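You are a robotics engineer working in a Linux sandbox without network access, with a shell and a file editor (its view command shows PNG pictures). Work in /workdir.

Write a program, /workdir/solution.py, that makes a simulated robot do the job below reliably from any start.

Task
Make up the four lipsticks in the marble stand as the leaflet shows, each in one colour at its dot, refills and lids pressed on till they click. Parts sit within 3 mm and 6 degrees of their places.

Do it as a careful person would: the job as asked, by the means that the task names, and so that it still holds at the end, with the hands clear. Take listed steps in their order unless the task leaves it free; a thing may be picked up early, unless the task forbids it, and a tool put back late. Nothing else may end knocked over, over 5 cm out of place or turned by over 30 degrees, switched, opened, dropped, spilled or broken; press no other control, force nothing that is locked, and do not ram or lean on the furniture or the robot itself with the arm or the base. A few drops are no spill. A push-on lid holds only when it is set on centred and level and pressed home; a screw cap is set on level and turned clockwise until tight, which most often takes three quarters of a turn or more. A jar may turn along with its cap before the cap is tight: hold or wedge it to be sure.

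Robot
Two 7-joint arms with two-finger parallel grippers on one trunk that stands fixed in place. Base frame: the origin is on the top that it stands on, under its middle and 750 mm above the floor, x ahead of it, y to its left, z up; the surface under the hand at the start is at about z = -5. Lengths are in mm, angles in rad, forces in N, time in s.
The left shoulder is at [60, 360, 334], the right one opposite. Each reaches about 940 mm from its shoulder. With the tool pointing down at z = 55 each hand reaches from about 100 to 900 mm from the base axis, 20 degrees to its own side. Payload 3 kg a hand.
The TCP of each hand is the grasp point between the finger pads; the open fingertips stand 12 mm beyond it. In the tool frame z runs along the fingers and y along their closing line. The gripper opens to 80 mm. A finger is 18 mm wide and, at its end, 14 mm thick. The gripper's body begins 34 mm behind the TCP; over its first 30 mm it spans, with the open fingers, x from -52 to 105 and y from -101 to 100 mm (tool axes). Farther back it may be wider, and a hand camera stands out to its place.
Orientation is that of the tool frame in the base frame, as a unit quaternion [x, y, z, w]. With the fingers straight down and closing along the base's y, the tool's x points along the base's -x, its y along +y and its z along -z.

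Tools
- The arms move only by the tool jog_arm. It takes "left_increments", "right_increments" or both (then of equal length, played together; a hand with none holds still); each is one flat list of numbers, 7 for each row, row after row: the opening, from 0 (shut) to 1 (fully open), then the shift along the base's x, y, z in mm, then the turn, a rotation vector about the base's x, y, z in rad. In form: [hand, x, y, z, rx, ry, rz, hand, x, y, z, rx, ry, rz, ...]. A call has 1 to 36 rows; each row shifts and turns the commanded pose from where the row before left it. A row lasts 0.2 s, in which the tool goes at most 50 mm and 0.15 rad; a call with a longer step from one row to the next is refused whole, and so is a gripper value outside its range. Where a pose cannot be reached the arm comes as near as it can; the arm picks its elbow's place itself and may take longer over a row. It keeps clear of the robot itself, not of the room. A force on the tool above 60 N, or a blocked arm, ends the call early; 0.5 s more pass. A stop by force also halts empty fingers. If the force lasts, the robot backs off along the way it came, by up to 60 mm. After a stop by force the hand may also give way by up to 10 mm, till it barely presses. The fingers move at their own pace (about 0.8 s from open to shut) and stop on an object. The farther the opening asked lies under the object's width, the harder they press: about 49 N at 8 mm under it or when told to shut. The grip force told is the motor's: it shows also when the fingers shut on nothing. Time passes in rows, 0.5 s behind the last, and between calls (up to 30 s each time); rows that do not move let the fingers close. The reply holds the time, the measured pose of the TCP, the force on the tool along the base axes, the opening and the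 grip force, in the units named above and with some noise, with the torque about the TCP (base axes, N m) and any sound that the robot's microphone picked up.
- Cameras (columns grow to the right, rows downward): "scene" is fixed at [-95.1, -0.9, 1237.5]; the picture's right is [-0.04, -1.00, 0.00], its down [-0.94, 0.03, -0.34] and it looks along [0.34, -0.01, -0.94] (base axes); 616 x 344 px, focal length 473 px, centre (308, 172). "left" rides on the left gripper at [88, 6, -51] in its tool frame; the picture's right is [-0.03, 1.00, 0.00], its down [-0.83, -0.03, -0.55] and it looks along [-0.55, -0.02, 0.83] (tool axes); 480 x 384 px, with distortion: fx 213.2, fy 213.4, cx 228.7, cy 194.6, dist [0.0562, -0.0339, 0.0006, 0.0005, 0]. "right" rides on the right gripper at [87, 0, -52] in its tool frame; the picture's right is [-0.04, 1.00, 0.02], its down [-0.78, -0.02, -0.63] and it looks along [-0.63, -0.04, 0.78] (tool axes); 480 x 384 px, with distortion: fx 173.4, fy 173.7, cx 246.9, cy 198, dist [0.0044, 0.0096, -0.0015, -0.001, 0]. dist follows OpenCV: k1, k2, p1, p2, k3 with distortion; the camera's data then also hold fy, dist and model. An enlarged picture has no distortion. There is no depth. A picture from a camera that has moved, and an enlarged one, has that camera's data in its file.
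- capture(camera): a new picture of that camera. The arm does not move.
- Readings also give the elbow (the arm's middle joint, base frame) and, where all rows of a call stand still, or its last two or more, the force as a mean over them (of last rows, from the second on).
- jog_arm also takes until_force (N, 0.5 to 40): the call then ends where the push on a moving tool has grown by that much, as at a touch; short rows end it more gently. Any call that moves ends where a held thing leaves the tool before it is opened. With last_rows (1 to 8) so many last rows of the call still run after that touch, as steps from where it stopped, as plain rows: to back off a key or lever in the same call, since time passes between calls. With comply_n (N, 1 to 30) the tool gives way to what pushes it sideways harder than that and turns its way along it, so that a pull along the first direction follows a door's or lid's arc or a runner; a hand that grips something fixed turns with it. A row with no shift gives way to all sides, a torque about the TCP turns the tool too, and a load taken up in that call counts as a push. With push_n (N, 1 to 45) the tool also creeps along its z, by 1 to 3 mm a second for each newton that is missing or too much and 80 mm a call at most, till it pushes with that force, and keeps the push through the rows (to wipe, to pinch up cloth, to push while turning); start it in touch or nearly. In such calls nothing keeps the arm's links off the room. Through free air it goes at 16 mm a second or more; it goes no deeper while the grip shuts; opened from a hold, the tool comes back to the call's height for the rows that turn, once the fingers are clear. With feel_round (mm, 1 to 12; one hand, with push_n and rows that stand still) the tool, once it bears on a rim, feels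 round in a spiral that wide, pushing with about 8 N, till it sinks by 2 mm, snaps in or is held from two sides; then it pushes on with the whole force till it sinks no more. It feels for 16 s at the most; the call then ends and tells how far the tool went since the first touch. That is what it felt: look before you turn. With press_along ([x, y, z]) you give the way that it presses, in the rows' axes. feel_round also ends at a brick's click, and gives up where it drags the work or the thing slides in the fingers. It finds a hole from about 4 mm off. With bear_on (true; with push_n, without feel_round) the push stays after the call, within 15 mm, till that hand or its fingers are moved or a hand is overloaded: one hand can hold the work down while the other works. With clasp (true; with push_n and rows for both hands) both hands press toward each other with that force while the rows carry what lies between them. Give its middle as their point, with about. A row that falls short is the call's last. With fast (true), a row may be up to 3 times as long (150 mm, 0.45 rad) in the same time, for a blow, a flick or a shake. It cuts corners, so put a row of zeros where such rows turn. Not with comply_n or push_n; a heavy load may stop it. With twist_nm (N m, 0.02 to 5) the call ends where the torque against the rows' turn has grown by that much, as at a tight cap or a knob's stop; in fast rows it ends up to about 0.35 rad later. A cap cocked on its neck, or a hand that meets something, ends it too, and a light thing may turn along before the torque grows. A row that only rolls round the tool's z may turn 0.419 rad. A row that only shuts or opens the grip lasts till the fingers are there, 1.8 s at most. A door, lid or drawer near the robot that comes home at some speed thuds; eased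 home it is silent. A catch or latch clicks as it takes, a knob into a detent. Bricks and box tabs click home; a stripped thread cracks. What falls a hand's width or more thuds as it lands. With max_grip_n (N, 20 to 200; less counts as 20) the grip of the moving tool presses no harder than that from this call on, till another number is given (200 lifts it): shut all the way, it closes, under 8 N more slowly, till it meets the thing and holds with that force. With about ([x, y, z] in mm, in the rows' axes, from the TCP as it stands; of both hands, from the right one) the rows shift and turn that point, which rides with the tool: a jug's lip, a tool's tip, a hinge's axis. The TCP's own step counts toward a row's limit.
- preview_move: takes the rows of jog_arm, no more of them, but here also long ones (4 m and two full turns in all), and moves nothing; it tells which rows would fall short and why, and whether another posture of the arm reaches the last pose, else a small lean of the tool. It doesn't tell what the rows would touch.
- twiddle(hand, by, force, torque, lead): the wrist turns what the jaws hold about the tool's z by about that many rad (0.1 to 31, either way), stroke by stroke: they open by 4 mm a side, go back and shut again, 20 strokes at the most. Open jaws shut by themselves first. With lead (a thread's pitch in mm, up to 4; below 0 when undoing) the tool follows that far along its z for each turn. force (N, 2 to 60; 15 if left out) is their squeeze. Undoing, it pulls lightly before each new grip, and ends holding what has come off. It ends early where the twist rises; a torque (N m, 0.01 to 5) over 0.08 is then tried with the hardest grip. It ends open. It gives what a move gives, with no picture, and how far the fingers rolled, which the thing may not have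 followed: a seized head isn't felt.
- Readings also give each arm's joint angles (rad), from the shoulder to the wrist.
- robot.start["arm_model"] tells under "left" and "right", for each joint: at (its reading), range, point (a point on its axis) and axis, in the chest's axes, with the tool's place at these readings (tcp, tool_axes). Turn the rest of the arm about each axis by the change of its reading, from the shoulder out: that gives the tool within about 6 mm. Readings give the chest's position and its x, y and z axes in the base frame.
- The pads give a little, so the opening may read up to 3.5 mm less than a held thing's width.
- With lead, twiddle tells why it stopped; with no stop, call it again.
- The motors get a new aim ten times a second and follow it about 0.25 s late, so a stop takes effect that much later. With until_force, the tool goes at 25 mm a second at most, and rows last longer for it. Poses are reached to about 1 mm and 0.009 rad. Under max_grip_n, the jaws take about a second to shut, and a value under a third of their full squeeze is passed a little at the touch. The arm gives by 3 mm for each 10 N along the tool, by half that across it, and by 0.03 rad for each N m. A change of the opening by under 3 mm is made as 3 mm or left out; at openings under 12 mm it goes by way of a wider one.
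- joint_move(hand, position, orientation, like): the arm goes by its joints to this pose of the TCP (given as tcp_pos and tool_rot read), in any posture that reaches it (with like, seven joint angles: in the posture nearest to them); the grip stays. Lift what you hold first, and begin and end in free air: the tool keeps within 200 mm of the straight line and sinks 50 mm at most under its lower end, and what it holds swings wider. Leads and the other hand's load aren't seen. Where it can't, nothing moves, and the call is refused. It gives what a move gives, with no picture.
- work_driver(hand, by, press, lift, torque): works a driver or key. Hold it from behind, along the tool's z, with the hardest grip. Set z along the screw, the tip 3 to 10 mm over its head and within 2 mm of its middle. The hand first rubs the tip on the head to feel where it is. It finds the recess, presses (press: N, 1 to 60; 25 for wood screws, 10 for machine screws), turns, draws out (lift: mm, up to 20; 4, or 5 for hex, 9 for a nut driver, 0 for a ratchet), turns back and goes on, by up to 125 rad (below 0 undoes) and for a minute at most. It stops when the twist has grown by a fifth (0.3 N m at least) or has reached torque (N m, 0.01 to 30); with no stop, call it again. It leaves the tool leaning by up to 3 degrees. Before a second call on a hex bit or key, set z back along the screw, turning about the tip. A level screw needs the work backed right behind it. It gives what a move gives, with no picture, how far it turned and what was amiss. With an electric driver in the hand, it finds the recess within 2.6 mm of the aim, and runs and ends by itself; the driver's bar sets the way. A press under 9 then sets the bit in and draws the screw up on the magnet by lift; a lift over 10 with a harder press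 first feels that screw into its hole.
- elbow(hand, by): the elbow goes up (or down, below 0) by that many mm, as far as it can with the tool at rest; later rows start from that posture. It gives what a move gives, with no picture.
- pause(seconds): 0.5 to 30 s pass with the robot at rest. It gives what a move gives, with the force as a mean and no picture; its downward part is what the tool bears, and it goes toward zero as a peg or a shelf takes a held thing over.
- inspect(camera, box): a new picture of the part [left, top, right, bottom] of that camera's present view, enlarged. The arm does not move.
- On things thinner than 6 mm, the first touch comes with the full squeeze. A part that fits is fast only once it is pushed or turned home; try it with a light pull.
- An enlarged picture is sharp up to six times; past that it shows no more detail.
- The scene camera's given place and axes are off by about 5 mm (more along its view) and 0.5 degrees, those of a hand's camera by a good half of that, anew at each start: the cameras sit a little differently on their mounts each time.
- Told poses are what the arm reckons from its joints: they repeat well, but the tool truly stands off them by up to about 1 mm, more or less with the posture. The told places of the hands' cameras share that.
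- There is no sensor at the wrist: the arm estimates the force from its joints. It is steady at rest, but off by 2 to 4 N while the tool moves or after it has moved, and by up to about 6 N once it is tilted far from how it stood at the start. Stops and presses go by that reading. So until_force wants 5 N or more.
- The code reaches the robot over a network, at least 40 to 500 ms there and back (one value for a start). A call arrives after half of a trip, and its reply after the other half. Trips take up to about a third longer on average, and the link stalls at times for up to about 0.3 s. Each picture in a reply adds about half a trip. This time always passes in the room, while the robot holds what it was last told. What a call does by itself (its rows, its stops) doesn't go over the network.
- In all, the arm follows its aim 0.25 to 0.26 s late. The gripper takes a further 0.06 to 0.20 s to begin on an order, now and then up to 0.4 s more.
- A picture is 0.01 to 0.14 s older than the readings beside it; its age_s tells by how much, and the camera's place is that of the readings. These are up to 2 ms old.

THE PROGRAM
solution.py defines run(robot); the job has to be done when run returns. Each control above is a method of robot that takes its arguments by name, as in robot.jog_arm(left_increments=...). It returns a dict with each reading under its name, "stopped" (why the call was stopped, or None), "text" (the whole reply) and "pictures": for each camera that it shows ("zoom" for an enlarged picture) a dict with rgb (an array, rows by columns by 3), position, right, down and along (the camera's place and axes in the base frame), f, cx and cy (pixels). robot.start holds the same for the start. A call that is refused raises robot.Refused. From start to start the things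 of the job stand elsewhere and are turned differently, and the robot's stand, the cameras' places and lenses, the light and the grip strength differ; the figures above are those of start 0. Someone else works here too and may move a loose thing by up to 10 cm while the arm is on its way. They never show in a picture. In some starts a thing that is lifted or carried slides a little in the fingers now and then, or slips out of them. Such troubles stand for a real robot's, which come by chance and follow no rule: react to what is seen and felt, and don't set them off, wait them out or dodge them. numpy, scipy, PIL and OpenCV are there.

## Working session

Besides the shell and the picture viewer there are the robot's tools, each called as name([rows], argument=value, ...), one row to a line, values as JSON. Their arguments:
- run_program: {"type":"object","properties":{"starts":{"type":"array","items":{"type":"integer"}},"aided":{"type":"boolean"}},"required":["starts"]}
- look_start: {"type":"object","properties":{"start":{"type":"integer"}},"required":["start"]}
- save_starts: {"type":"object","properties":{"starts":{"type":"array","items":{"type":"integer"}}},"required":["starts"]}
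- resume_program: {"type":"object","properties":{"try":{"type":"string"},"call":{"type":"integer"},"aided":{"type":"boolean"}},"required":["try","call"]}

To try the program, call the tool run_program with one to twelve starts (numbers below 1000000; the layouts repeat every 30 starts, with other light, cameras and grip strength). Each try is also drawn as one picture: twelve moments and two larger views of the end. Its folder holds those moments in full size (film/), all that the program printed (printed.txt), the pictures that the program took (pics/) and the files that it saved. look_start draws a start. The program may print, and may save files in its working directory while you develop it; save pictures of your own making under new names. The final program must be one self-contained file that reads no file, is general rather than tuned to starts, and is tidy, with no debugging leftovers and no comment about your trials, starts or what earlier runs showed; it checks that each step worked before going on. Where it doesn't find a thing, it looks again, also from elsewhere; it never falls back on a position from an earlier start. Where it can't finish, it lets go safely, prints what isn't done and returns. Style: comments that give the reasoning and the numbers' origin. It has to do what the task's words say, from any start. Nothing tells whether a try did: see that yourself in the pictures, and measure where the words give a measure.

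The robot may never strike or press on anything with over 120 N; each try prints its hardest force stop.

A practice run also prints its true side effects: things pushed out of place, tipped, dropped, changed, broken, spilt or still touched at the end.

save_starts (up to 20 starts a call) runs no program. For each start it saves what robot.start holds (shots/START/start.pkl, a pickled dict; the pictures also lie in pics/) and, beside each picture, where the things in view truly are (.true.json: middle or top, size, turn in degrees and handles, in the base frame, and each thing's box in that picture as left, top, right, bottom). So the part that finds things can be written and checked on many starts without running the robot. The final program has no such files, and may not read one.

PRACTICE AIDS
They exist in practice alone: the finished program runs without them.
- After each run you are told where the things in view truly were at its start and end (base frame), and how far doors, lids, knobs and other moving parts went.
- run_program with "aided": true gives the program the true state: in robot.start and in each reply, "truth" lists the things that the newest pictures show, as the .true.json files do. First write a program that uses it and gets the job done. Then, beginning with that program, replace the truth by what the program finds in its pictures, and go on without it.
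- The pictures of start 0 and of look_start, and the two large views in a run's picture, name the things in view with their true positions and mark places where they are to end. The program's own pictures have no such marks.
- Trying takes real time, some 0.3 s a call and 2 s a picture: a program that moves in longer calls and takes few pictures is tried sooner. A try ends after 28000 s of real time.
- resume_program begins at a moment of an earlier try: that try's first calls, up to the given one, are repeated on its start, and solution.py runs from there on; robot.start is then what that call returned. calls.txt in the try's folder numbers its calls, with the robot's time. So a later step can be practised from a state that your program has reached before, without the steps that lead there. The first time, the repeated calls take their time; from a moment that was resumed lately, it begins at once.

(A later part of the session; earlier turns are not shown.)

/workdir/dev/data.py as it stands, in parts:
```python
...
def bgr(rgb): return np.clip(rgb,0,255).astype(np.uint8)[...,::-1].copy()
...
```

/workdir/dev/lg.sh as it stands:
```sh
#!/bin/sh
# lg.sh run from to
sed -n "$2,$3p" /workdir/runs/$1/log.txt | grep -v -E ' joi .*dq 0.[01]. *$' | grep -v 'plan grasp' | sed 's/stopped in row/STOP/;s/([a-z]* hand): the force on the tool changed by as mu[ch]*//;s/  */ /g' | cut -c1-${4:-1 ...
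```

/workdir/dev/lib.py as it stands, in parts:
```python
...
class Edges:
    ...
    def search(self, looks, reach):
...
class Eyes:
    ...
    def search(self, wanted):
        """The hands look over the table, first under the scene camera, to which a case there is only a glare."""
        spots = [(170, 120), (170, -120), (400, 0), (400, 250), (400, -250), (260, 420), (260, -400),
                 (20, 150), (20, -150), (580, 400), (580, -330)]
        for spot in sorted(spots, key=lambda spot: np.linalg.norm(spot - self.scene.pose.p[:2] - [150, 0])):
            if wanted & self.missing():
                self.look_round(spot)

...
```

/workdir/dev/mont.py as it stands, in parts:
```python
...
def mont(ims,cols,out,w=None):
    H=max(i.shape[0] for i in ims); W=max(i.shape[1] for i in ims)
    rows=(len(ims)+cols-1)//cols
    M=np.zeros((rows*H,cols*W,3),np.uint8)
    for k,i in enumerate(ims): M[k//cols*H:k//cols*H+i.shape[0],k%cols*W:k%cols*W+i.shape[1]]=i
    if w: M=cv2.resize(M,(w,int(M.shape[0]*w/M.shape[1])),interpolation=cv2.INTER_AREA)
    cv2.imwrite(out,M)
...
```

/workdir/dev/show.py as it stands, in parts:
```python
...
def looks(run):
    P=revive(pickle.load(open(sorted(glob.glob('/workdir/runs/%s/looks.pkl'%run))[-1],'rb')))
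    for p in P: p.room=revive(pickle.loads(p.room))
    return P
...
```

```bash
cd /workdir/dev/src; cat 90_job.py; cat ../dbg.py
```

```text
# ------------------------------------------------------------------- the job

HARDEST_PRESS = 55.0   # N; a click takes up to 42, the reading is off by up to 6, and the robot stops at 60
MOST_SETBACKS = 12     # for one part


class Job:
    def __init__(self, robot):
        self.link, self.room = Link(robot), Room()
        self.arms = [Arm(self.link, hand) for hand in HANDS]
        self.mover = Mover(self.arms, self.room)
        self.planner = Planner(self.mover)
        self.eyes = Eyes(self.link, self.planner)
        self.setbacks = collections.Counter()
        self.stale = False   # whether the whole table wants a new look

    def approach(self, key, plan):
        """Bring a hand before a loose part, and plan anew after a close look at it."""
        for looks in range(4):
            option = plan(self.room.loose[key])
            if not option:
                raise Blocked(f"there is no room for a hand at the {self.room.loose[key]}")
            option.arm.let_go(max(option.opening, 26))   # so that the fingers do not hide the part
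            if looks and is_before(option.arm, option.poses[1]):
                break
            self.mover.go(option)
            if looks < 3:
                self.planner.spurned.append(option.poses[1])
                self.eyes.look_closely(option.arm, key)
                self.planner.spurned.pop()
        option.arm.let_go(option.opening)
        option.arm.line(backed(option.poses[1], 42))
        return option

    def nudge(self, key):
        """Push a part, slowly and with no more than a touch, to where there is more room round it."""
        option = self.approach(key, self.planner.nudge)
        part, arm, (_, start, *_, end) = self.room.loose[key], option.arm, option.poses
        self.planner.spurned.append(start)
        if arm.feel_to(start, 5.0) < 3:
            arm.feel_to(end, 3.0)
            self.room.loose[key] = part.at(part.pose.shifted((arm.pose.p - start.p) * [1, 1, 0]))
        arm.line(backed(arm.pose, HOVER), 10.0)

    def pick(self, key):
        option = self.approach(key, self.planner.grasp)
        part, arm, (hover, grip, clear, lifted) = self.room.loose[key], option.arm, option.poses
        if arm.feel_to(grip, 5.0) < 3:
            arm.close_on(part, option.grip.span, option.grip.squeeze)
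        if not arm.load:
            self.planner.spurned.append(grip)
            arm.let_go(option.opening)
            arm.line(hover)
            raise Setback(f"the {arm.hand} hand did not get hold of the {part}")
        del self.room.loose[key]
        for goal, step in ((clear, 5.0), (lifted, 15.0)):
            arm.line(goal, step)
        arm.check_hold()

    def put_down(self, arm):
        """Set the held part on a free piece of the table, from where it can be taken in a better grip."""
        option = self.planner.free_place(arm)
        if not option:
            raise Setback(f"there is no free place for the {arm.load}")
        above, down = option.poses
        self.mover.go(option)
        arm.line(down.shifted(20 * UP))
        arm.feel_to(down.shifted(-4 * UP), 2.5)
        self.room.loose[arm.load.key] = arm.held
        arm.let_go(option.opening)
        arm.line(above)

    def hand_over(self, giver):
        """A part that was taken by its foot goes to the other hand, which takes it by its top."""
        taker = self.mover.partner(giver)
        postures = self.planner.handover(giver)
        if not postures:
            return self.put_down(giver)
        width = 2 * giver.load.radius
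        self.mover.park(taker)
        taker.let_go(width + 2 * PLAYS[0])
        for arm, posture in zip((giver, taker), postures):
            self.mover.travel(arm, posture)
            giver.check_hold()
        hover = taker.pose
        self.eyes.see_load(giver, taker.camera.look_at(ball(giver.held.middle, 42)))
        part = giver.held
        grip = Pose(part.pose.world(UP * top_grip_height(part)), frame(-part.axis, hover.R[:, 0]))
        gap = Hand(taker, grip.p, grip.R, taker.opening).gap_to(Hand(giver, giver.pose.p, giver.pose.R, giver.opening))[0]
        if gap < 2 or not hover.near(backed(grip, HOVER), 25, 0.25):
            raise Setback(f"the {part} has shifted in the {giver.hand} hand")
        taker.line(backed(grip, 42))
        if taker.feel_to(grip, 5.0) < 3:
            taker.close_on(part, width)
        if not taker.load:
            taker.let_go(width + 2 * PLAYS[0])
            taker.line(backed(grip, HOVER))
            raise Setback(f"the {taker.hand} hand did not get hold of the {part}")
        giver.let_go(width + 2 * PLAYS[1])
        giver.line(backed(giver.pose, 40))
        taker.check_hold()

    def press(self, arm, heard):
        """Push down in steps, each mm of which adds about 3 N, until it clicks; then take the push off."""
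        def clicked():
            return any("snap" in sound or "click" in sound for sound in self.link.sounds[heard:])

        for _ in range(18):
            spare = HARDEST_PRESS - arm.force[2]
            if clicked() or spare < 3:
                break
            arm.jog(-UP * (2 if spare > 10 else 1), np.zeros(3), 2, rest=2)
        if arm.aim.p[2] < arm.pose.p[2]:
            arm.jog((arm.pose.p[2] - arm.aim.p[2]) * UP, np.zeros(3), 3)
        return clicked()

    def insert(self, arm):
        part, option = arm.load, self.planner.insertion(arm, arm.load)
        if not option:
            return self.put_down(arm)
        above, _, planned = option.poses
        self.mover.go(option)
        self.planner.spurned.append(planned)
        foot = self.eyes.see_seat(arm)
        home = setting_down(arm.load, foot, UP, planned.R)
        if not (held_by_top(arm.load) and home.near(planned, 5, 0.06)):
            self.planner.spurned.pop()
            raise Setback(f"the {part} has shifted in the {arm.hand} hand")
        mouth = self.planner.mouth(part)
        arm.line(home.shifted((mouth + 10) * UP))
        arm.line(home.shifted((mouth + 3) * UP), 4.0, rest=2)
        arm.check_hold()
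        # Holes, cases and sleeves are all over 14 mm deep; the clicks lie in the last few.
        heard, deep_enough = len(self.link.sounds), home.p[2] + (3 if part.kind == "case" else 7)
        arm.feel_to(home.shifted(-4 * UP), 2.5)
        if deep_enough < arm.pose.p[2] < home.p[2] + mouth + 2:
            arm.feel_for_hole()
        gone_in = arm.pose.p[2] < deep_enough
        if not gone_in or (part.kind != "case" and not self.press(arm, heard)):
            arm.line(Pose([*arm.pose.p[:2], above.p[2]], arm.pose.R), 8.0)
            raise Setback(f"the {part} did not " + ("click" if gone_in else "go in"))
        arm.let_go(option.opening)
        self.planner.spurned.pop()
        self.room.seated.add(part.key)
        arm.line(arm.pose.shifted(HOVER * UP), 12.0)
        self.eyes.check_home(arm, part.key)

    def next_part(self, keys):
        """Lying parts next to the stand go first, before tall ones in it are in the hand's way."""
        def rank(key):
            part = self.room.loose[key]
            option = self.planner.grasp(part)
            return (not option, self.setbacks[key] // 3, bool(option) and option.grip.squeeze < 200,
                    abs(part.axis[2]) > 0.75, self.room.stand.box.distance(part.middle))
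        return min(keys, key=rank)

    def bring_home(self, key):
        """From wherever the part is: take it, turn it over or shift it as needed, and put it in."""
        for _ in range(8):
            holder = next((arm for arm in self.arms if arm.load), None)
            if not holder:
                try:
                    self.pick(key)
                except Blocked:
                    self.make_room(key)
            elif holder.load.key != key or self.setbacks[key] % 4 == 3:
                self.setbacks[key] += holder.load.key == key   # a grip that keeps failing is given up once
                self.put_down(holder)
            elif held_by_top(holder.load):
                self.insert(holder)
            else:
                self.hand_over(holder)
            if key in self.room.seated:
                return
        raise Setback("no grip leads on")

    def make_room(self, key):
        part = self.room.loose[key]
        neighbours = [other for other in self.room.loose.values()
                      if other is not part and other.distance(part.surface()).min() < 30 and self.planner.grasp(other)]
        if neighbours:
            self.pick(min(neighbours, key=lambda other: other.distance(part.middle)).key)
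        else:
            self.nudge(key)

    def find_all(self):
        """Every part has to be known, if only so that no hand runs into it."""
        wanted = {key for key in self.eyes.missing() if self.setbacks[key] < MOST_SETBACKS}
        for attempt in range(4):
            if self.stale or (attempt and wanted & self.eyes.missing()):
                self.eyes.survey()
                self.stale = False
            self.eyes.search(wanted)
        for key in wanted & self.eyes.missing():
            self.setbacks[key] = MOST_SETBACKS

    def recover(self, setback):
        """Note what the hands still hold, and lift them clear."""
        print(f"Setback: {setback}.")
        for arm in self.arms:
            if arm.load and arm.opening < THINNEST:
                arm.let_go(FULL_OPENING / 2)
            if arm.pose.p[2] < self.room.table + 110:
                arm.line(Pose([*arm.pose.p[:2], self.room.table + 120], arm.pose.R))
        if isinstance(setback, Blocked):   # with nothing else left, what failed before gets another chance
            self.planner.spurned.clear()
        self.stale |= isinstance(setback, (Lost, Blocked)) or bool(self.eyes.missing())

    def due(self):
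        """The parts still to do in the first of the leaflet's steps that is not finished."""
        for step, kind in enumerate(KINDS):
            keys = [(kind, colour) for colour in range(4)
                    if (kind, colour) not in self.room.seated and self.setbacks[kind, colour] < MOST_SETBACKS
                    and all((below, colour) in self.room.seated for below in KINDS[:step])]
            if keys:
                return keys
        return []

    def work(self):
        while keys := self.due():
            key = next((arm.load.key for arm in self.arms if arm.load and arm.load.key in keys), None)
            try:
                if self.stale or not key:
                    self.find_all()
                if key or set(keys) & set(self.room.loose):
                    key = key or self.next_part([k for k in keys if k in self.room.loose])
                    self.bring_home(key)
            except Setback as setback:
                self.setbacks[key or keys[0]] += 2 if isinstance(setback, Blocked) else 1
                self.recover(setback)

    def prepare(self):
        for _ in range(3):
            try:
                for arm in self.arms:
                    arm.line(Pose([*arm.pose.p[:2], 400], arm.pose.R), 40.0)
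                self.eyes.get_to_know()
                return True
            except Setback as setback:
                print(f"Setback: {setback}.")
        return False

    def finish(self):
        """Leave nothing in the hands, take them clear, and tell what is not done."""
        for arm in self.arms:
            try:
                if arm.load:
                    self.put_down(arm)
                self.mover.park(arm)
            except Setback as setback:
                self.recover(setback)
        undone = [f"{COLOURS[colour]} {kind}" for kind in KINDS for colour in range(4) if (kind, colour) not in self.room.seated]
        print("Not in place: " + ", ".join(undone) + "." if undone else "All four lipsticks are made up.")


def run(robot):
    job = Job(robot)
    if job.prepare():
        job.work()
    job.finish()


# ---- development logging (not part of the final program)
import pickle, time, traceback
_LOG = open('log.txt', 'w', buffering=1); _PICS = []; _J = {}; _N = [0]
np.set_printoptions(precision=1, suppress=True, linewidth=200)
def _log(*a): print(*a, file=_LOG)
_call = Link.call
def _c(self, control, **k):
    _N[0] += 1
    try: r = _call(self, control, **k)
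    except Setback as e: _log('   #%d REFUSED' % _N[0], e); raise
    h = k.get('hand') or next((x[:-11] for x in k if x.endswith('_increments')), None)
    if h:
        extra = [l[:150] for l in r['text'].splitlines() if l.startswith('heard') or 'reach' in l or 'short' in l]
        dq = ' dq %.2f' % np.abs(np.array(r[h + '_joint angles']) - k['like']).max() if 'like' in k else ''
        _log('   #%d %.0fs %s %s' % (_N[0], r['clock'], control[:3], h[0]), np.array(r[h + '_tcp_pos']), 'F', np.array(r[h + '_force']), 'o', r[h + '_opening'], dq, (r['stopped'] or '')[:70], *extra)
    return r
Link.call = _c
_take = Camera.take
def _t(self, *a, **k):
    p = _take(self, *a, **k); p.fits = []; p.number = len(_PICS); p.cam = self.name; p.call = _N[0]
    room = _J['job'].room; p.room = pickle.dumps(_plain(room)); _PICS.append(p); return p
Camera.take = _t
def _plain(o):
    if isinstance(o, (Pose, Box, Part, Stand, Rack, Leaflet, Room, Picture)):
        return {'__c': type(o).__name__, **{k: _plain(np.uint8(np.clip(v, 0, 255)) if k == 'rgb' else v) for k, v in vars(o).items()}}
    if isinstance(o, (list, tuple)): return type(o)(_plain(v) for v in o)
    if isinstance(o, dict): return {k: _plain(v) for k, v in o.items()}
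    return o
_fit = fit
def fit(thing, picture, slack, reach=4.0, screens=(), axes=np.eye(3)):
    r = _fit(thing, picture, slack, reach, screens, axes)
    if hasattr(picture, 'fits'):
        picture.fits.append((r[0], list(screens), thing))
        _log('  fit pic%d' % picture.number, thing if isinstance(thing, Part) else type(thing).__name__, 'sup %.2f' % r[1], 'd', (r[0].middle - thing.middle) @ axes, 'rot', np.degrees(turn_between(thing.pose.R, r[0].pose.R)) @ axes)
    return r
def _wrap(cls, name):
    f = getattr(cls, name)
    def g(self, *a, **k):
        t = time.process_time(); show = lambda v: v.hand if isinstance(v, Arm) else str(v)[:60] if isinstance(v, (Part, tuple, Setback, np.ndarray, set)) else ''
        if cls is not Planner: _log(name.upper() if cls is Job else ' ' + name, *map(show, a))
        r = f(self, *a, **k)
        if cls is Planner: _log('  plan', name, *map(show, a), '->', 'none' if r is None else '%s cost %.1f w %.1f o %.1f z %s x %s' % (r.arm.hand, r.cost, r.width, r.opening, r.poses[0].R[:, 2], r.poses[0].R[:, 0]) if isinstance(r, Option) else 'ok', '%.1fs' % (time.process_time() - t))
        if name == 'note_parts': _log('    ', '; '.join('%s %s %s' % (p, p.middle.round().astype(int), p.axis) for p in map(self.room.loose.get, r) if p))
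        return r
    setattr(cls, name, g)
for _n in 'nudge pick put_down hand_over insert recover make_room press'.split(): _wrap(Job, _n)
for _n in 'note_parts survey look_round look_closely see_seat check_home touch_stand'.split(): _wrap(Eyes, _n)
for _n in 'nudge grasp handover free_place view'.split(): _wrap(Planner, _n)
_init = Job.__init__
def _i(self, robot): _J['job'] = self; _init(self, robot)
Job.__init__ = _i
_run = run
def run(robot):
    try: _run(robot)
    except Exception: _log(traceback.format_exc()); raise
    finally: pickle.dump(_plain(_PICS), open('looks.pkl', 'wb'))
```

```bash
cd /workdir/dev; ./lg.sh 028_start15 625 690 170; ls ../runs/028_start15; ls ../runs/028_start15/film; cat ../runs/028_start15/printed.txt | head -30
```

```text
 fit pic66 orange lid sup 0.95 d [0.7 0.2 0.1] rot [-0.2 -0. 0. ]
 #359 639s jog r [ 463.3 -223.6 46.7] F [-3.1 0.4 0.4] o 38.6 
 #360 642s jog r [ 461.3 -205.9 7.5] F [-1.8 0.1 0.6] o 38.6 
 #361 643s jog r [ 461.2 -206. 7.5] F [-1.8 0.1 0.7] o 23.5 
 #362 644s jog r [ 461.2 -206. 7.5] F [-1.9 0. 0.9] o 23.5 
 #363 646s jog r [ 460.7 -206.3 28.1] F [-1.2 0.6 0.2] o 23.5 
 #364 648s jog r [ 461.3 -205.9 83.4] F [-1.6 1. -0.6] o 23.2 
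HAND_OVER right
 plan handover right -> ok 1.5s
 #365 650s jog l [400. 324.3 620.5] F [ 0.5 0.1 -0.1] o 38.1 
 fit pic67 orange lid sup 0.98 d [ 0. 0.2 -0.7] rot [-0. -0. -0.]
 #370 659s jog l [486.6 -22.6 169.5] F [-0.4 0.8 -0.3] o 38.1 
 #371 662s jog l [468.2 -56.4 151.4] F [0. 0.3 1.6] o 38.1 
 #372 664s jog l [468.1 -55.9 150.9] F [-1.6 0.7 0.8] o 23.8 
 #373 665s jog l [468.1 -55.9 150.9] F [-1.8 1. 0.9] o 23.8 
 #374 666s jog r [451. -86.2 136.8] F [-1.6 1.5 -0.5] o 33.3 
 #375 667s jog r [ 435.9 -113.2 161.8] F [-2.6 1.6 -0.8] o 33.3 
INSERT left
 see_seat left
 fit pic68 orange lid sup 0.95 d [-0.1 0.4 -0.6] rot [-0. 0.1 0. ]
 fit pic68 Stand sup 0.76 d [-0.7 0.5 -0.2] rot [0. 0. 0.1]
 fit pic68 orange refill sup 0.57 d [0.4 0.4 0. ] rot [0. 0. 0.]
 #381 678s jog l [288.8 6.9 135.6] F [ 0.3 -0.3 1.3] o 23.8 
 #382 680s jog l [288.9 7.2 128.5] F [ 0. -0.5 1.4] o 23.8 
 #383 685s jog l [289.6 6.1 83.4] F [0.5 0.9 1.5] o 23.8 STOP 21 
PRESS left 
 #384 687s jog l [289.3 6.5 83.1] F [-0.3 0.1 6.8] o 23.8 
 #385 688s jog l [289.7 6.5 83. ] F [-0.4 0. 12.2] o 23.8 
 #386 690s jog l [289.8 6.3 82.8] F [-0.7 0.2 16.8] o 23.8 
 #387 691s jog l [290.2 5.6 82.9] F [-1.7 1.7 22.4] o 23.8 
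 #388 693s jog l [290.3 5.2 82.8] F [-2.1 2.7 25.3] o 23.8 
 #389 694s jog l [289.6 5.6 79.6] F [-4.1 0.8 25.1] o 23.8 heard: snap
 #390 696s jog l [288.9 6.4 79.8] F [-1. -2.2 4.4] o 23.8 
 #391 697s jog l [288.9 7.3 79.7] F [ 0.1 -0.7 2.2] o 33.9 
 #392 699s jog l [288.6 7.8 139.2] F [ 0.7 -0.1 -0.4] o 33.9 
 check_home left ('lid', 1)
 fit pic69 Stand sup 0.76 d [ 0.1 0.2 -0.2] rot [ 0. 0. -0.1]
 fit pic69 orange lid sup 0.01 d [-0.1 0. 0. ] rot [0. 0. 0.]
 plan view [289. 7.1 63.9] (110, 150) [0.5 0. 5.8 2.1] -> left cost 0.2 w 0.0 o 33.9 z [-0. -0. -1.] x [-0.9 -0.5 0. ] 0.0s
 fit pic70 Stand sup 0.80 d [ 0.6 -0.3 0. ] rot [-0. -0. 0.]
 fit pic70 orange lid sup 0.04 d [-0. 0.2 0.2] rot [ 0.1 0. -0. ]
 plan view [289.6 6.8 63.9] (110, 150) [3.4 3.7 4.7 1.3] -> left cost 0.2 w 0.0 o 33.9 z [-0. -0. -1.] x [ 1. 0.3 -0. ] 0.0s
 fit pic71 Stand sup 0.81 d [-0.4 0.5 0. ] rot [ 0. 0. -0.]
 fit pic71 orange lid sup 0.02 d [ 0. 0.1 -0.3] rot [ 0. -0. 0.]
RECOVER the orange lid does not sit in its place
 survey
 note_parts 
 red lid [ 293 -317 4] [-0.2 -1. 0. ]; purple lid [402 310 4] [0.6 0.8 0. ]
 look_round (170, 120)
 plan view [170. 120. -8.1] (210, 280) [4.2 2.1 5.5 6. ] -> right cost 0.2 w 0.0 o 33.3 z [-0. -0. -1.] x [ 0.5 -0.9 0. ] 0.1s
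 note_parts 
 
calls.txt
film
film.png
log.txt
looks.pkl
pics
printed.txt
solution.py
00_0s.png
01_88s.png
02_151s.png
03_299s.png
04_568s.png
05_877s.png
06_1081s.png
07_1486s.png
08_2033s.png
09_2635s.png
10_2922s.png
11_3239s.png
Setback: the red refill has shifted in the left hand.
Setback: the pink lid has slipped out of the left hand.
Setback: the orange lid does not sit in its place.
Setback: the right arm was held up on its way.
Setback: the orange lid is not where it was.
Setback: the stand has been moved.
Setback: the red lid did not go in.
Setback: the red lid has shifted in the right hand.
Setback: the orange lid is not where it was.
Setback: the stand has been moved.
Setback: the orange refill does not sit in its place.
Setback: the left arm finds no clear way.
Setback: the right arm finds no clear way.
Setback: the right arm finds no clear way.
Setback: the right arm finds no clear way.
Not in place: orange refill, orange lid.
```

```bash
cd /workdir/dev; grep -n -E "orange (refill|case)|INSERT" ../runs/028_start15/log.txt | head -60 | cut -c1-150; cat show.py | head -40
```

```text
7:     orange lid [ 468 -188    7] [-0.1  1.   0. ]; pink lid [ 357 -170    7] [0.7 0.7 0. ]; red lid [ 303 -316    7] [-0.2 -1.   0. ]; purple lid [4
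40:     orange lid [ 459 -188    4] [-0.1  1.   0. ]; red lid [ 293 -317    4] [-0.2 -1.   0. ]; pink lid [ 348 -170    4] [0.7 0.7 0. ]; purple lid [
42:  plan grasp orange case -> right cost 0.3 w 24.2 o 38.2 z [ 0.  0. -1.] x [-0.5 -0.9  0. ] 0.6s
61:INSERT right
95:  plan grasp orange case -> right cost 0.3 w 24.2 o 38.2 z [ 0.  0. -1.] x [1. 0. 0.] 0.2s
99:  plan grasp orange case -> right cost 0.3 w 24.2 o 38.2 z [ 0.  0. -1.] x [1. 0. 0.] 0.2s
104:     orange case [367 256  11] [0. 0. 1.]
105:  fit pic22 orange case sup 0.78 d [-0.1 -0.  -0. ] rot [-0.3  0.2  0. ]
106:  plan grasp orange case -> right cost -0.9 w 24.2 o 38.2 z [-0. -0. -1.] x [ 1. -0. -0.] 0.1s
113:INSERT right
116:  fit pic23 orange case sup 0.87 d [0.6 0.2 1.7] rot [-0.  -0.7 -0. ]
125:  fit pic24 orange case sup 0.86 d [ 0.3  0.2 -0.5] rot [-0.   0.3  0. ]
147:INSERT left
181:INSERT right
196:  plan grasp orange refill -> right cost 11.8 w 41.1 o 55.1 z [ 0.  0. -1.] x [-1.  0.  0.] 0.5s
255:INSERT left
280:  plan grasp orange refill -> left cost 11.9 w 41.1 o 55.1 z [ 0.  0. -1.] x [-1.  0.  0.] 0.6s
301:INSERT right
344:  plan grasp orange refill -> right cost 11.8 w 41.1 o 55.1 z [ 0.  0. -1.] x [-1.  0.  0.] 0.6s
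365:INSERT left
393:INSERT left
413:  plan grasp orange refill -> left cost 11.8 w 41.1 o 55.1 z [ 0.  0. -1.] x [-1.  0.  0.] 0.6s
415:  plan grasp orange refill -> left cost 11.8 w 41.1 o 55.1 z [ 0.  0. -1.] x [-1.  0.  0.] 0.6s
422:     orange refill [ 472 -108    1] [-0.8 -0.6  0. ]
423:  fit pic43 orange refill sup 0.93 d [-0. -0.  0.] rot [-0.1  0.1 -0.1]
424:  plan grasp orange refill -> left cost 10.7 w 41.1 o 55.1 z [-0. -0. -1.] x [-1.  0.  0.] 0.6s
441:  plan grasp orange refill -> left cost 0.1 w 13.8 o 27.8 z [ 0.  0. -1.] x [0.7 0.7 0. ] 0.1s
446:     orange refill [ 385 -268    1] [-0.9 -0.5  0. ]
447:  fit pic44 orange refill sup 0.98 d [-0.1 -0.1  0. ] rot [-0.1  0.1 -0.1]
448:  plan grasp orange refill -> left cost 0.0 w 13.8 o 27.8 z [-0. -0. -1.] x [ 0.9  0.5 -0. ] 0.1s
452:     orange refill [ 384 -269    1] [-0.9 -0.5  0. ]
453:  fit pic45 orange refill sup 0.99 d [-0.1 -0.   0. ] rot [-0.1  0.2 -0.1]
454:  plan grasp orange refill -> left cost -1.0 w 13.8 o 27.8 z [-0. -0. -1.] x [ 0.9  0.5 -0. ] 0.1s
468:  fit pic46 orange refill sup 0.88 d [0.5 0.8 0.1] rot [-0.   0.1 -0.1]
475:INSERT right
483:  fit pic47 orange refill sup 0.82 d [ 0.1 -0.2 -0. ] rot [-0.   0.2  0. ]
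484:  fit pic47 orange refill sup 0.82 d [ 0.1 -0.2 -0.1] rot [ 0.   0.4 -0. ]
485:  fit pic47 orange refill sup 0.86 d [-5.  -0.1 -0.9] rot [ 0.  -2.3  0. ]
486:  fit pic47 orange refill sup 0.22 d [-1.1 -0.2 -4.2] rot [ 0.  12.2 -0. ]
487:  fit pic47 orange refill sup 0.79 d [ 2.4 -0.2 -5. ] rot [ 0.   0.5 -0. ]
488:  fit pic47 orange refill sup 0.80 d [ 6.6 -0.2  0.1] rot [-0.   1.1  0. ]
489:  fit pic47 orange refill sup 0.52 d [ 3.1 -0.2  3.9] rot [-0.2  6.8  0. ]
490:  fit pic47 orange refill sup 0.87 d [-3.1 -0.2  5.8] rot [-0.   0.1  0. ]
491:  fit pic47 orange refill sup 0.81 d [ 1.1 -0.2 -0.1] rot [ 0.  11.4  0. ]
492:  fit pic47 orange refill sup 0.80 d [-0.9 -0.2  0.1] rot [ -0.  -10.6   0. ]
493:  fit pic47 orange refill sup 0.88 d [ 2.8 -0.2 -0.3] rot [ 0.  21.3  0. ]
494:  fit pic47 orange refill sup 0.80 d [-1.8 -0.2  0.5] rot [ -0.  -21.8   0. ]
495:  fit pic47 orange refill sup 0.82 d [ 2.7 -0.2  0.8] rot [ 0.1 32.9  0. ]
496:  fit pic47 orange refill sup 0.36 d [ 2.  -0.2 -1. ] rot [-0.  -3.5  0. ]
497:  fit pic47 orange refill sup 0.20 d [5.5 0.3 2.8] rot [-0.1 14.6 -0.1]
498:  fit pic47 orange refill sup 0.34 d [ 2.2 -0.1 -0.8] rot [  0.1 -10.4  -0.1]
499:  fit pic47 orange refill sup 0.31 d [ 1.5  0.1 -0.8] rot [ 0.1 11.7  0.2]
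500:  fit pic47 orange refill sup 0.33 d [ 2.7 -0.1 -0.7] rot [  0.1 -18.9  -0.1]
501:  fit pic47 orange refill sup 0.13 d [-1.2  0.2 -3.6] rot [-0.  -1.6 -0.1]
502:  fit pic47 orange refill sup 0.23 d [-2.4 -0.1 -5.8] rot [-0.  -5.2  0. ]
503:  fit pic47 orange refill sup 0.16 d [-1.7  0.2 -3.1] rot [0.  3.4 0. ]
504:  fit pic47 orange refill sup 0.26 d [-0.7 -0.3 -6.5] rot [  0.1 -13.6  -0.2]
506:  fit pic47 orange case sup 0.65 d [0.1 0.1 0. ] rot [0. 0. 0.]
520:  fit pic48 orange refill sup 0.70 d [ 0.1  0.  -0.4] rot [ 0. -0.  0.]
589:INSERT right
from data import *
import lib
def revive(o):
    if isinstance(o,dict) and '__c' in o:
        x=object.__new__(getattr(lib,o['__c'])); x.__dict__.update({k:np.float32(v) if k=='rgb' else revive(v) for k,v in o.items() if k!='__c'}); return x
    if isinstance(o,(list,tuple)): return type(o)(revive(v) for v in o)
    if isinstance(o,dict): return {k:revive(v) for k,v in o.items()}
    return o
def looks(run):
    P=revive(pickle.load(open(sorted(glob.glob('/workdir/runs/%s/looks.pkl'%run))[-1],'rb')))
    for p in P: p.room=revive(pickle.loads(p.room))
    return P
def draw(p):
    im=bgr(p.rgb); last={}
    for t,s,_ in p.fits: last[str(t) if isinstance(t,Part) else type(t)]=(t,s)
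    for t,s in last.values(): im=overlay(p,t,screens=s,im=im)
    cv2.putText(im,str(p.number),(5,25),0,.8,(0,255,255),2); return im
if __name__=='__main__':
    P=looks(sys.argv[1]); ids=[int(i) for i in sys.argv[2].split(',')]; c=min(len(ids),4)
    mont([draw(P[i]) for i in ids],c,'/workdir/dev/a.png',int(sys.argv[3]) if len(sys.argv)>3 else 360*c)
```

```bash
cd /workdir/dev; ./lg.sh 028_start15 113 126 170; ./lg.sh 028_start15 505 521 170; python3 - <<'E'
from show import *
P=looks('028_start15')
mont([bgr(P[i].rgb) for i in (48,68,69,70)],2,'/workdir/dev/a.png',1400)
E
```

```text
INSERT right
 see_seat right
 fit pic23 orange case sup 0.87 d [0.6 0.2 1.7] rot [-0. -0.7 -0. ]
 fit pic23 Stand sup 0.93 d [-0. -0.1 0.1] rot [ 0. 0. -0.1]
 #75 144s jog r [290.4 5. 64.3] F [ 0. -0.1 -0.7] o 22.4 
 #76 145s jog r [290.1 4.8 57.7] F [0.4 0.2 0.5] o 22.4 
 #77 148s jog r [290.6 6. 38.8] F [-0.5 0.2 0.8] o 22.4 STOP 10 
 #78 150s jog r [290.6 6.1 38.7] F [-0.4 0.2 0.7] o 34.4 
 #79 151s jog r [290.2 5.3 99.2] F [-0.7 0.6 -0.4] o 34.4 
 check_home right ('case', 1)
 fit pic24 Stand sup 0.84 d [0.1 0.2 0.1] rot [ 0. -0. 0.]
 fit pic24 orange case sup 0.86 d [ 0.3 0.2 -0.5] rot [-0. 0.3 0. ]
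 fit pic47 Stand sup 0.69 d [ 0.6 -0.2 0.4] rot [ 0. 0. -0.]
 fit pic47 orange case sup 0.65 d [0.1 0.1 0. ] rot [0. 0. 0.]
 #274 498s jog r [290. 6.8 82.2] F [-0.3 -0.4 0.4] o 18.2 
 #275 500s jog r [290. 6.8 76. ] F [ 0.2 -0.3 0.4] o 18.2 
 #276 503s jog r [289.5 6.5 56.4] F [-1.1 -0.4 0.7] o 18.2 STOP 10 
PRESS right 
 #277 504s jog r [290. 7.2 56.2] F [-1.3 -1.5 5.8] o 18.2 
 #278 506s jog r [290.3 7.3 56. ] F [-2. -2. 10.7] o 18.2 
 #279 507s jog r [290.5 7.4 55.8] F [-2.9 -3.2 15.7] o 18.2 
 #280 509s jog r [290.7 7.1 54.7] F [-3.5 -5.2 19.5] o 18.2 heard: snap
 #281 510s jog r [290.7 7. 54.9] F [-1.1 -1.7 4. ] o 18.2 
 #282 512s jog r [290.5 6.1 53.7] F [-0.9 -0.4 0.5] o 28.3 
 #283 513s jog r [289.8 6. 112.9] F [-1.9 -0.1 -0.6] o 28.3 
 check_home right ('refill', 1)
 fit pic48 Stand sup 0.79 d [ 0.1 -0.1 0. ] rot [0. 0. 0.]
 fit pic48 orange refill sup 0.70 d [ 0.1 0. -0.4] rot [ 0. -0. 0.]
```

View /workdir/dev/a.png

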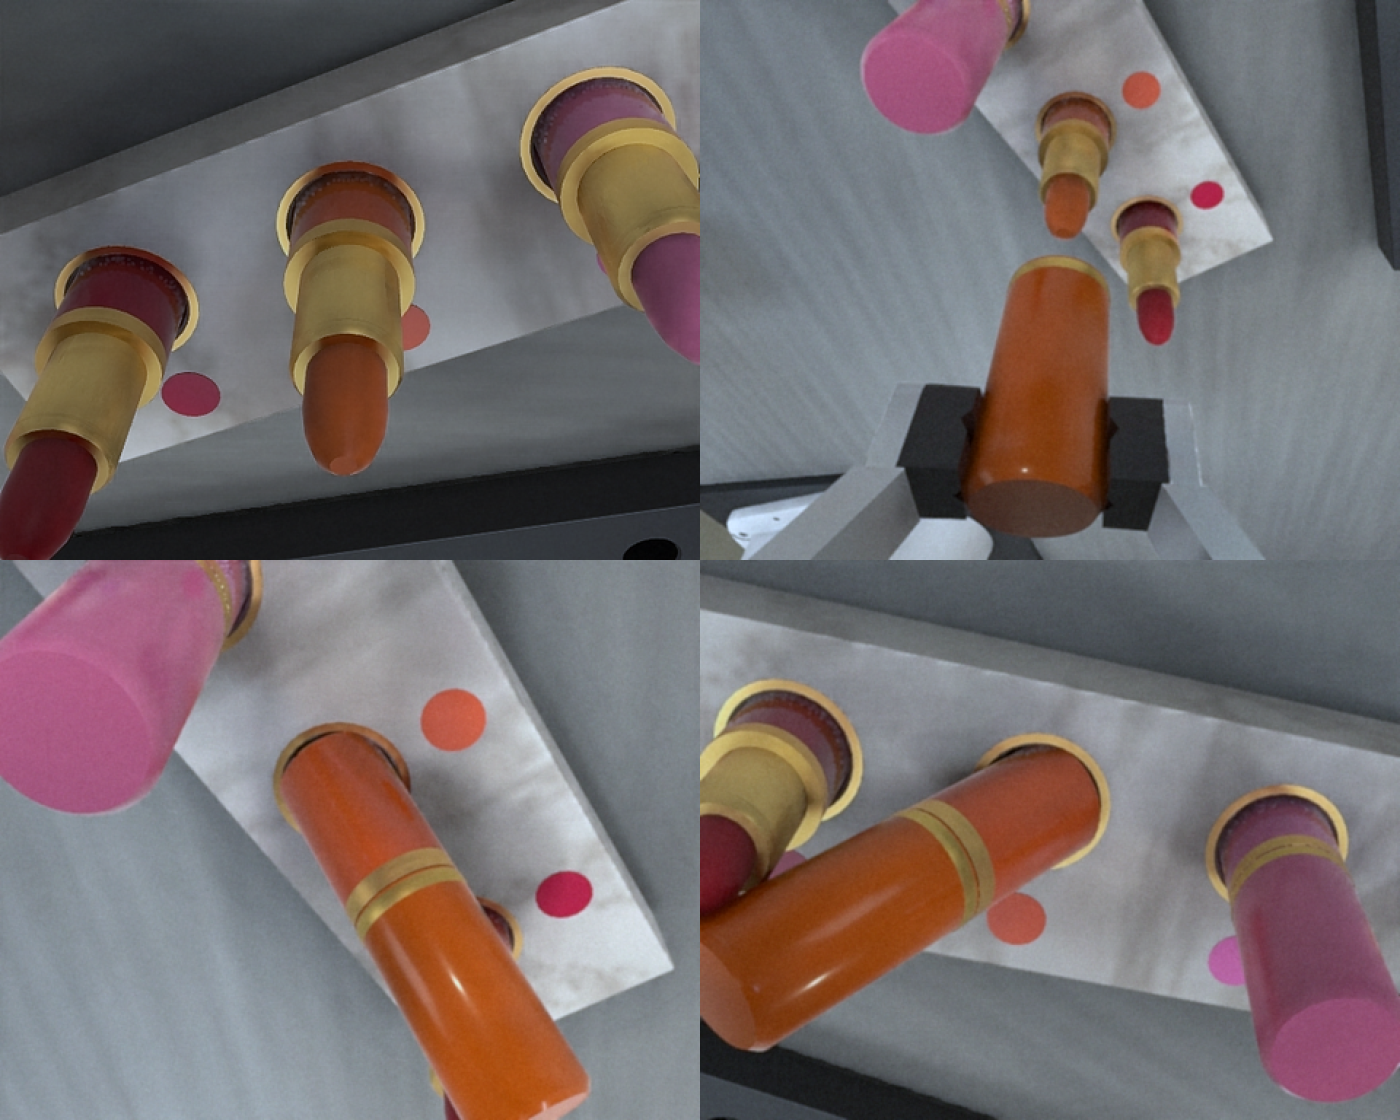

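```bash
cd /workdir; sed -n 380,396p runs/028_start15/calls.txt | cut -c1-200; cat > solution.py <<'E'
import numpy as np, cv2
def run(robot):
    ims=[]
    def show(tag,r):
        print(tag, r['left_tcp_pos'], r['left_force'], r['left_opening'], [l for l in r['text'].splitlines() if l.startswith('heard')])
        p=robot.inspect(camera='left', box=[110,90,350,282])['pictures']['zoom']['rgb']
        im=np.ascontiguousarray(np.uint8(p)[...,::-1]); cv2.putText(im,tag,(5,25),0,.8,(0,255,255),2); ims.append(cv2.resize(im,(480,384)))
    def jog(g,dz,rows,rest=0,**k):
        return robot.jog_arm(left_increments=[g,0,0,dz/max(rows,1),0,0,0]*rows+[g,0,0,0,0,0,0]*rest,**k)
    print(robot.start['left_tcp_pos'], robot.start['left_force'])
    show('before', robot.start)
    show('press', jog(0,-2,2,2))
    show('unload', jog(0,8.2,3))
    show('open', jog(33.9/80,0,0,2,max_grip_n=200))
    for k in range(4):
        show('up%d'%k, jog(33.9/80,12,1))
    cv2.imwrite('exp.png', np.vstack([np.hstack(ims[:4]),np.hstack(ims[4:])]))
E
```

```text
380 677.3 s inspect
381 678.5 s jog_arm
382 680.1 s jog_arm
383 685.1 s jog_arm
384 686.7 s jog_arm
385 688.2 s jog_arm
386 689.8 s jog_arm
387 691.3 s jog_arm
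388 692.9 s jog_arm
389 694.4 s jog_arm
390 695.8 s jog_arm
391 697.2 s jog_arm
392 699.1 s jog_arm
393 699.4 s inspect
394 703.8 s joint_move
395 704.0 s inspect
396 709.9 s joint_move
```

```bash
cd /workdir; head -5 solution.py; ls runs | tail -3
```

```text
import numpy as np, cv2
def run(robot):
    ims=[]
    def show(tag,r):
        print(tag, r['left_tcp_pos'], r['left_force'], r['left_opening'], [l for l in r['text'].splitlines() if l.startswith('heard')])
028_start15
028_start16
028_start17
```

resume_program(try="028_start15", call=388, aided=true)

```text
start 15: the program ran to its end; ended at 704 s after 15 calls; force stops 0; side effects: none; picture: runs/029_start15/film.png
truly, at the start (base frame, mm): lipstick stand middle [287.0, 33.0, 5.0], turned 113.0 degrees; lipstick case middle [406.0, 194.0, 12.0], turned -50.0 degrees; lipstick case middle [367.0, 257.0, 12.0], turned -38.0 degrees; lipstick case middle [219.0, 322.0, 12.0], turned -137.0 degrees; lipstick case middle [167.0, -175.0, 12.0], turned 107.0 degrees; lipstick refill middle [414.0, 42.0, 29.0], turned -137.0 degrees; lipstick lid middle [295.0, -316.0, 5.0], turned -103.0 degrees; lipstick refill middle [473.0, -108.0, 2.0], turned 40.0 degrees; lipstick lid middle [460.0, -187.0, 5.0], turned 96.0 degrees; lipstick refill middle [480.0, 211.0, 2.0], turned -19.0 degrees; lipstick lid middle [349.0, -169.0, 5.0], turned 44.0 degrees; lipstick refill middle [424.0, -9.0, 29.0], turned -154.0 degrees; lipstick lid middle [402.0, 310.0, 5.0], turned 52.0 degrees; leaflet middle [618.0, 30.0, 119.0], turned -94.0 degrees; refill rack middle [419.0, 16.0, 3.0], turned -79.0 degrees; small petal ring middle [928.0, -258.0, 13.0], turned 127.0 degrees
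truly, at the end (base frame, mm): lipstick stand middle [288.0, 34.0, 5.0], turned 113.0 degrees; lipstick case middle [311.0, -42.0, 20.0], turned -50.0 degrees; lipstick case middle [302.0, -3.0, 30.0], turned -129.0 degrees; lipstick case middle [270.0, 55.0, 20.0], turned 119.0 degrees; lipstick case middle [249.0, 104.0, 20.0], turned 135.0 degrees; lipstick refill middle [311.0, -42.0, 52.0], turned -96.0 degrees; lipstick lid middle [295.0, -316.0, 5.0], turned -103.0 degrees; lipstick lid middle [337.0, -31.0, 30.0], turned -129.0 degrees; lipstick refill middle [270.0, 55.0, 52.0], turned 167.0 degrees; lipstick lid middle [270.0, 55.0, 64.0], turned 56.0 degrees; lipstick refill middle [249.0, 104.0, 52.0], turned 161.0 degrees; lipstick lid middle [402.0, 310.0, 5.0], turned 52.0 degrees; refill rack middle [419.0, 16.0, 3.0], turned -79.0 degrees; leaflet middle [618.0, 30.0, 119.0], turned -94.0 degrees
[290.2, 5.2, 82.7] [-2.1, 2.7, 25.3]
before [290.2, 5.2, 82.7] [-2.1, 2.7, 25.3] 23.8 []
press [289.5, 5.7, 79.7] [-3.2, 2.4, 24.3] 23.8 ['heard: snap']
unload [288.6, 6.7, 79.8] [0.9, -1.6, 4.4] 23.8 []
open [288.8, 7.4, 79.5] [-0.1, -1.6, 1.8] 33.9 []
up0 [288.4, 7.7, 91.3] [-0.4, -1.8, -2.0] 33.9 []
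up1 [288.8, 7.7, 103.3] [0.7, -0.3, 0.2] 33.9 []
up2 [288.3, 7.6, 114.8] [0.8, 0.5, 0.5] 33.9 []
up3 [288.6, 7.3, 127.4] [0.4, 1.3, 0.7] 33.9 []
```

View /workdir/runs/029_start15/exp.png

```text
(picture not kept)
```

```bash
cd /workdir; cat > solution.py <<'E'
import numpy as np, cv2
def run(robot):
    def show(tag,r):
        t=robot.capture(camera='left')['truth']
        if tag=='before': print(str(t)[:600])
        things=t if isinstance(t,list) else sum([v for v in t.values() if isinstance(v,list)],[])
        near=[(x['name'][9:],x.get('middle'),x.get('size')) for x in things if 'middle' in x and np.hypot(x['middle'][0]-289,x['middle'][1]-7)<35]
        print(tag, r['left_tcp_pos'], r['left_force'], r['left_opening'], [l for l in r['text'].splitlines() if l.startswith('heard')], near)
    def jog(g,dz,rows,rest=0,**k):
        return robot.jog_arm(left_increments=[g,0,0,dz/max(rows,1),0,0,0]*rows+[g,0,0,0,0,0,0]*rest,**k)
    show('before', robot.start)
    show('press', jog(0,-2,2,2))
    show('unload', jog(0,8.2,3))
    show('open', jog(33.9/80,0,0,2,max_grip_n=200))
    for k in range(4):
        show('wait%d'%k, robot.pause(seconds=1))
E
```

```text
(no output)
```

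resume_program(try="028_start15", call=388, aided=true)

```text
start 15: the program ran to its end; ended at 707 s after 15 calls; force stops 0; side effects: orange lid is still touched; picture: runs/030_start15/film.png
truly, at the start (base frame, mm): lipstick stand middle [287.0, 33.0, 5.0], turned 113.0 degrees; lipstick case middle [406.0, 194.0, 12.0], turned -50.0 degrees; lipstick case middle [367.0, 257.0, 12.0], turned -38.0 degrees; lipstick case middle [219.0, 322.0, 12.0], turned -137.0 degrees; lipstick case middle [167.0, -175.0, 12.0], turned 107.0 degrees; lipstick refill middle [414.0, 42.0, 29.0], turned -137.0 degrees; lipstick lid middle [295.0, -316.0, 5.0], turned -103.0 degrees; lipstick refill middle [473.0, -108.0, 2.0], turned 40.0 degrees; lipstick lid middle [460.0, -187.0, 5.0], turned 96.0 degrees; lipstick refill middle [480.0, 211.0, 2.0], turned -19.0 degrees; lipstick lid middle [349.0, -169.0, 5.0], turned 44.0 degrees; lipstick refill middle [424.0, -9.0, 29.0], turned -154.0 degrees; lipstick lid middle [402.0, 310.0, 5.0], turned 52.0 degrees; leaflet middle [618.0, 30.0, 119.0], turned -94.0 degrees; refill rack middle [419.0, 16.0, 3.0], turned -79.0 degrees; small petal ring middle [928.0, -258.0, 13.0], turned 127.0 degrees
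truly, at the end (base frame, mm): lipstick stand middle [288.0, 34.0, 5.0], turned 113.0 degrees; lipstick case middle [311.0, -42.0, 20.0], turned -50.0 degrees; lipstick case middle [290.0, 7.0, 21.0], turned 143.0 degrees; lipstick case middle [270.0, 55.0, 20.0], turned 119.0 degrees; lipstick case middle [249.0, 104.0, 20.0], turned 135.0 degrees; lipstick refill middle [311.0, -42.0, 52.0], turned -96.0 degrees; lipstick lid middle [295.0, -316.0, 5.0], turned -103.0 degrees; lipstick lid middle [287.0, 9.0, 65.0], turned 135.0 degrees; lipstick lid middle [270.0, 55.0, 64.0], turned 56.0 degrees; lipstick refill middle [249.0, 104.0, 52.0], turned 161.0 degrees; lipstick lid middle [402.0, 310.0, 5.0], turned 52.0 degrees; refill rack middle [419.0, 16.0, 3.0], turned -79.0 degrees; leaflet middle [618.0, 30.0, 119.0], turned -94.0 degrees
[{'name': 'lipstick stand', 'centre': [288.0, 34.0, 5.0], 'size': [231.0, 67.0, 25.0], 'yaw': 113.0, 'tilt': 0, 'foot_top_z': [-7.0, 18.0]}, {'name': 'lipstick case', 'centre': [311.0, -42.0, 20.0], 'size': [24.0, 24.0, 38.0], 'yaw': -50.0, 'tilt': 0, 'foot_top_z': [1.0, 39.0]}, {'name': 'lipstick case', 'centre': [291.0, 6.0, 20.0], 'size': [24.0, 24.0, 38.0], 'yaw': 144.0, 'tilt': 1, 'foot_top_z': [1.0, 39.0]}, {'name': 'lipstick case', 'centre': [270.0, 55.0, 20.0], 'size': [24.0, 24.0, 38.0], 'yaw': 119.0, 'tilt': 0, 'foot_top_z': [1.0, 39.0]}, {'name': 'lipstick case', 'centre': [249.0, 1
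before [290.2, 5.2, 82.7] [-2.1, 2.7, 25.3] 23.8 [] []
press [289.6, 5.7, 79.5] [-3.2, 2.4, 24.3] 23.8 ['heard: snap'] []
unload [288.7, 6.9, 79.8] [0.9, -1.6, 4.4] 23.8 [] []
open [288.7, 7.5, 79.6] [-0.1, -1.6, 1.8] 33.9 [] []
wait0 [288.7, 7.5, 79.6] [-0.1, -1.7, 1.5] 33.9 [] []
wait1 [288.7, 7.5, 79.6] [0.0, -1.5, 1.4] 33.9 [] []
wait2 [288.7, 7.5, 79.6] [-0.1, -1.6, 1.6] 33.9 [] []
wait3 [288.7, 7.5, 79.6] [0.0, -1.5, 1.4] 33.9 [] []
```

```bash
cd /workdir; cat > /tmp/head.py <<'E'
import numpy as np, cv2
def run(robot):
    def show(tag,r):
        t=robot.capture(camera='left')['truth']
        near=[(x['name'][9:],x['centre'],x['tilt']) for x in t if np.hypot(x['centre'][0]-289,x['centre'][1]-7)<24]
        print(tag, r['left_tcp_pos'], r['left_force'], r['left_opening'], [l for l in r['text'].splitlines() if l.startswith('heard')], near)
    def jog(g,dz,rows,rest=0,**k):
        return robot.jog_arm(left_increments=[g,0,0,dz/max(rows,1),0,0,0]*rows+[g,0,0,0,0,0,0]*rest,**k)
    show('before', robot.start)
    show('press', jog(0,-2,2,2))
    show('unload', jog(0,8.2,3))
E
cat /tmp/head.py > solution.py; cat >> solution.py <<'E'
    show('open', jog(50/80,0,0,2,max_grip_n=200))
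    for k in range(5):
        show('wait%d'%k, robot.pause(seconds=0.5))
E
grep -h -B1 "heard: snap" runs/02[68]_start*/log.txt | grep -v '^--' | python3 -c "
import sys,re
L=sys.stdin.read().splitlines()
out=[]
for a,b in zip(L[::2],L[1::2]):
    f=lambda s:[list(map(float,m.split())) for m in re.findall(r'\[([^\]]*)\]',s)]
    try:
        (pa,fa),(pb,fb)=f(a)[:2],f(b)[:2]; o=float(re.search(r' o ([\d.]+)',b).group(1))
        out.append(('lid' if o>19.5 else 'ref',round(pa[2]-pb[2],1)))
    except Exception as e: pass
for k in ('lid','ref'): print(k,sorted(d for kk,d in out if kk==k))
"
```

```text
lid [0.7, 0.7, 0.8, 0.8, 0.8, 0.8, 0.8, 0.8, 0.9, 0.9, 0.9, 0.9, 0.9, 1.0, 1.0, 1.0, 1.1, 1.1, 1.1, 1.1, 1.2, 1.2, 1.2, 1.2, 3.2, 41.2, 41.4, 41.4, 41.8, 41.9, 42.0, 42.3, 42.3, 42.5, 42.7, 42.9, 42.9, 43.0, 43.1, 43.2, 44.7, 45.1, 45.2, 45.2]
ref [0.6, 0.6, 0.7, 0.8, 0.8, 0.8, 0.9, 0.9, 0.9, 0.9, 0.9, 1.0, 1.0, 1.0, 1.0, 1.0, 1.0, 1.0, 1.0, 1.0, 1.0, 1.0, 1.0, 1.0, 1.0, 1.1, 1.1, 1.1, 1.1, 1.1, 1.2, 1.2, 1.2, 1.3, 1.3, 1.4, 18.2, 18.6, 19.1, 19.2, 19.9, 20.1, 20.1, 20.6]
```

resume_program(try="028_start15", call=388, aided=true)

```text
start 15: the program ran to its end; ended at 707 s after 17 calls; force stops 0; side effects: orange lid is still touched; picture: runs/031_start15/film.png
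truly, at the start (base frame, mm): lipstick stand middle [287.0, 33.0, 5.0], turned 113.0 degrees; lipstick case middle [406.0, 194.0, 12.0], turned -50.0 degrees; lipstick case middle [367.0, 257.0, 12.0], turned -38.0 degrees; lipstick case middle [219.0, 322.0, 12.0], turned -137.0 degrees; lipstick case middle [167.0, -175.0, 12.0], turned 107.0 degrees; lipstick refill middle [414.0, 42.0, 29.0], turned -137.0 degrees; lipstick lid middle [295.0, -316.0, 5.0], turned -103.0 degrees; lipstick refill middle [473.0, -108.0, 2.0], turned 40.0 degrees; lipstick lid middle [460.0, -187.0, 5.0], turned 96.0 degrees; lipstick refill middle [480.0, 211.0, 2.0], turned -19.0 degrees; lipstick lid middle [349.0, -169.0, 5.0], turned 44.0 degrees; lipstick refill middle [424.0, -9.0, 29.0], turned -154.0 degrees; lipstick lid middle [402.0, 310.0, 5.0], turned 52.0 degrees; leaflet middle [618.0, 30.0, 119.0], turned -94.0 degrees; refill rack middle [419.0, 16.0, 3.0], turned -79.0 degrees; small petal ring middle [928.0, -258.0, 13.0], turned 127.0 degrees
truly, at the end (base frame, mm): lipstick stand middle [284.0, 36.0, 5.0], turned 113.0 degrees; lipstick case middle [307.0, -40.0, 20.0], turned -49.0 degrees; lipstick case middle [285.0, 9.0, 21.0], turned 143.0 degrees; lipstick case middle [266.0, 58.0, 20.0], turned 119.0 degrees; lipstick case middle [245.0, 106.0, 20.0], turned 136.0 degrees; lipstick refill middle [307.0, -40.0, 52.0], turned -96.0 degrees; lipstick lid middle [295.0, -316.0, 5.0], turned -103.0 degrees; lipstick lid middle [280.0, 11.0, 65.0], turned 135.0 degrees; lipstick lid middle [266.0, 58.0, 64.0], turned 56.0 degrees; lipstick refill middle [245.0, 106.0, 52.0], turned 162.0 degrees; lipstick lid middle [402.0, 310.0, 5.0], turned 52.0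 degrees; refill rack middle [419.0, 16.0, 3.0], turned -79.0 degrees; leaflet middle [618.0, 30.0, 119.0], turned -94.0 degrees
before [290.2, 5.2, 82.7] [-2.1, 2.7, 25.3] 23.8 [] [('case', [291.0, 6.0, 20.0], 1), ('lid', [291.0, 6.0, 65.0], 0)]
press [289.6, 5.7, 79.5] [-3.2, 2.4, 24.3] 23.8 ['heard: snap'] [('case', [291.0, 6.0, 20.0], 0), ('lid', [291.0, 6.0, 64.0], 0)]
unload [288.7, 6.9, 79.8] [0.8, -1.6, 4.3] 23.8 [] [('case', [290.0, 7.0, 20.0], 0), ('lid', [290.0, 8.0, 64.0], 0)]
open [289.0, 7.6, 79.3] [2.2, -1.9, 0.8] 49.6 [] [('case', [285.0, 9.0, 21.0], 6), ('lid', [280.0, 11.0, 65.0], 7)]
wait0 [289.1, 7.5, 79.3] [1.9, -2.0, 1.3] 49.6 [] [('case', [285.0, 9.0, 21.0], 6), ('lid', [280.0, 11.0, 65.0], 7)]
wait1 [289.1, 7.5, 79.3] [2.1, -1.9, 1.5] 49.6 [] [('case', [285.0, 9.0, 21.0], 6), ('lid', [280.0, 11.0, 65.0], 7)]
wait2 [289.1, 7.5, 79.3] [1.9, -2.0, 1.4] 49.6 [] [('case', [285.0, 9.0, 21.0], 6), ('lid', [280.0, 11.0, 65.0], 7)]
wait3 [289.1, 7.5, 79.3] [1.8, -1.8, 1.4] 49.6 [] [('case', [285.0, 9.0, 21.0], 6), ('lid', [280.0, 11.0, 65.0], 7)]
wait4 [289.1, 7.5, 79.3] [1.9, -2.0, 1.3] 49.6 [] [('case', [285.0, 9.0, 21.0], 6), ('lid', [280.0, 11.0, 65.0], 7)]
```

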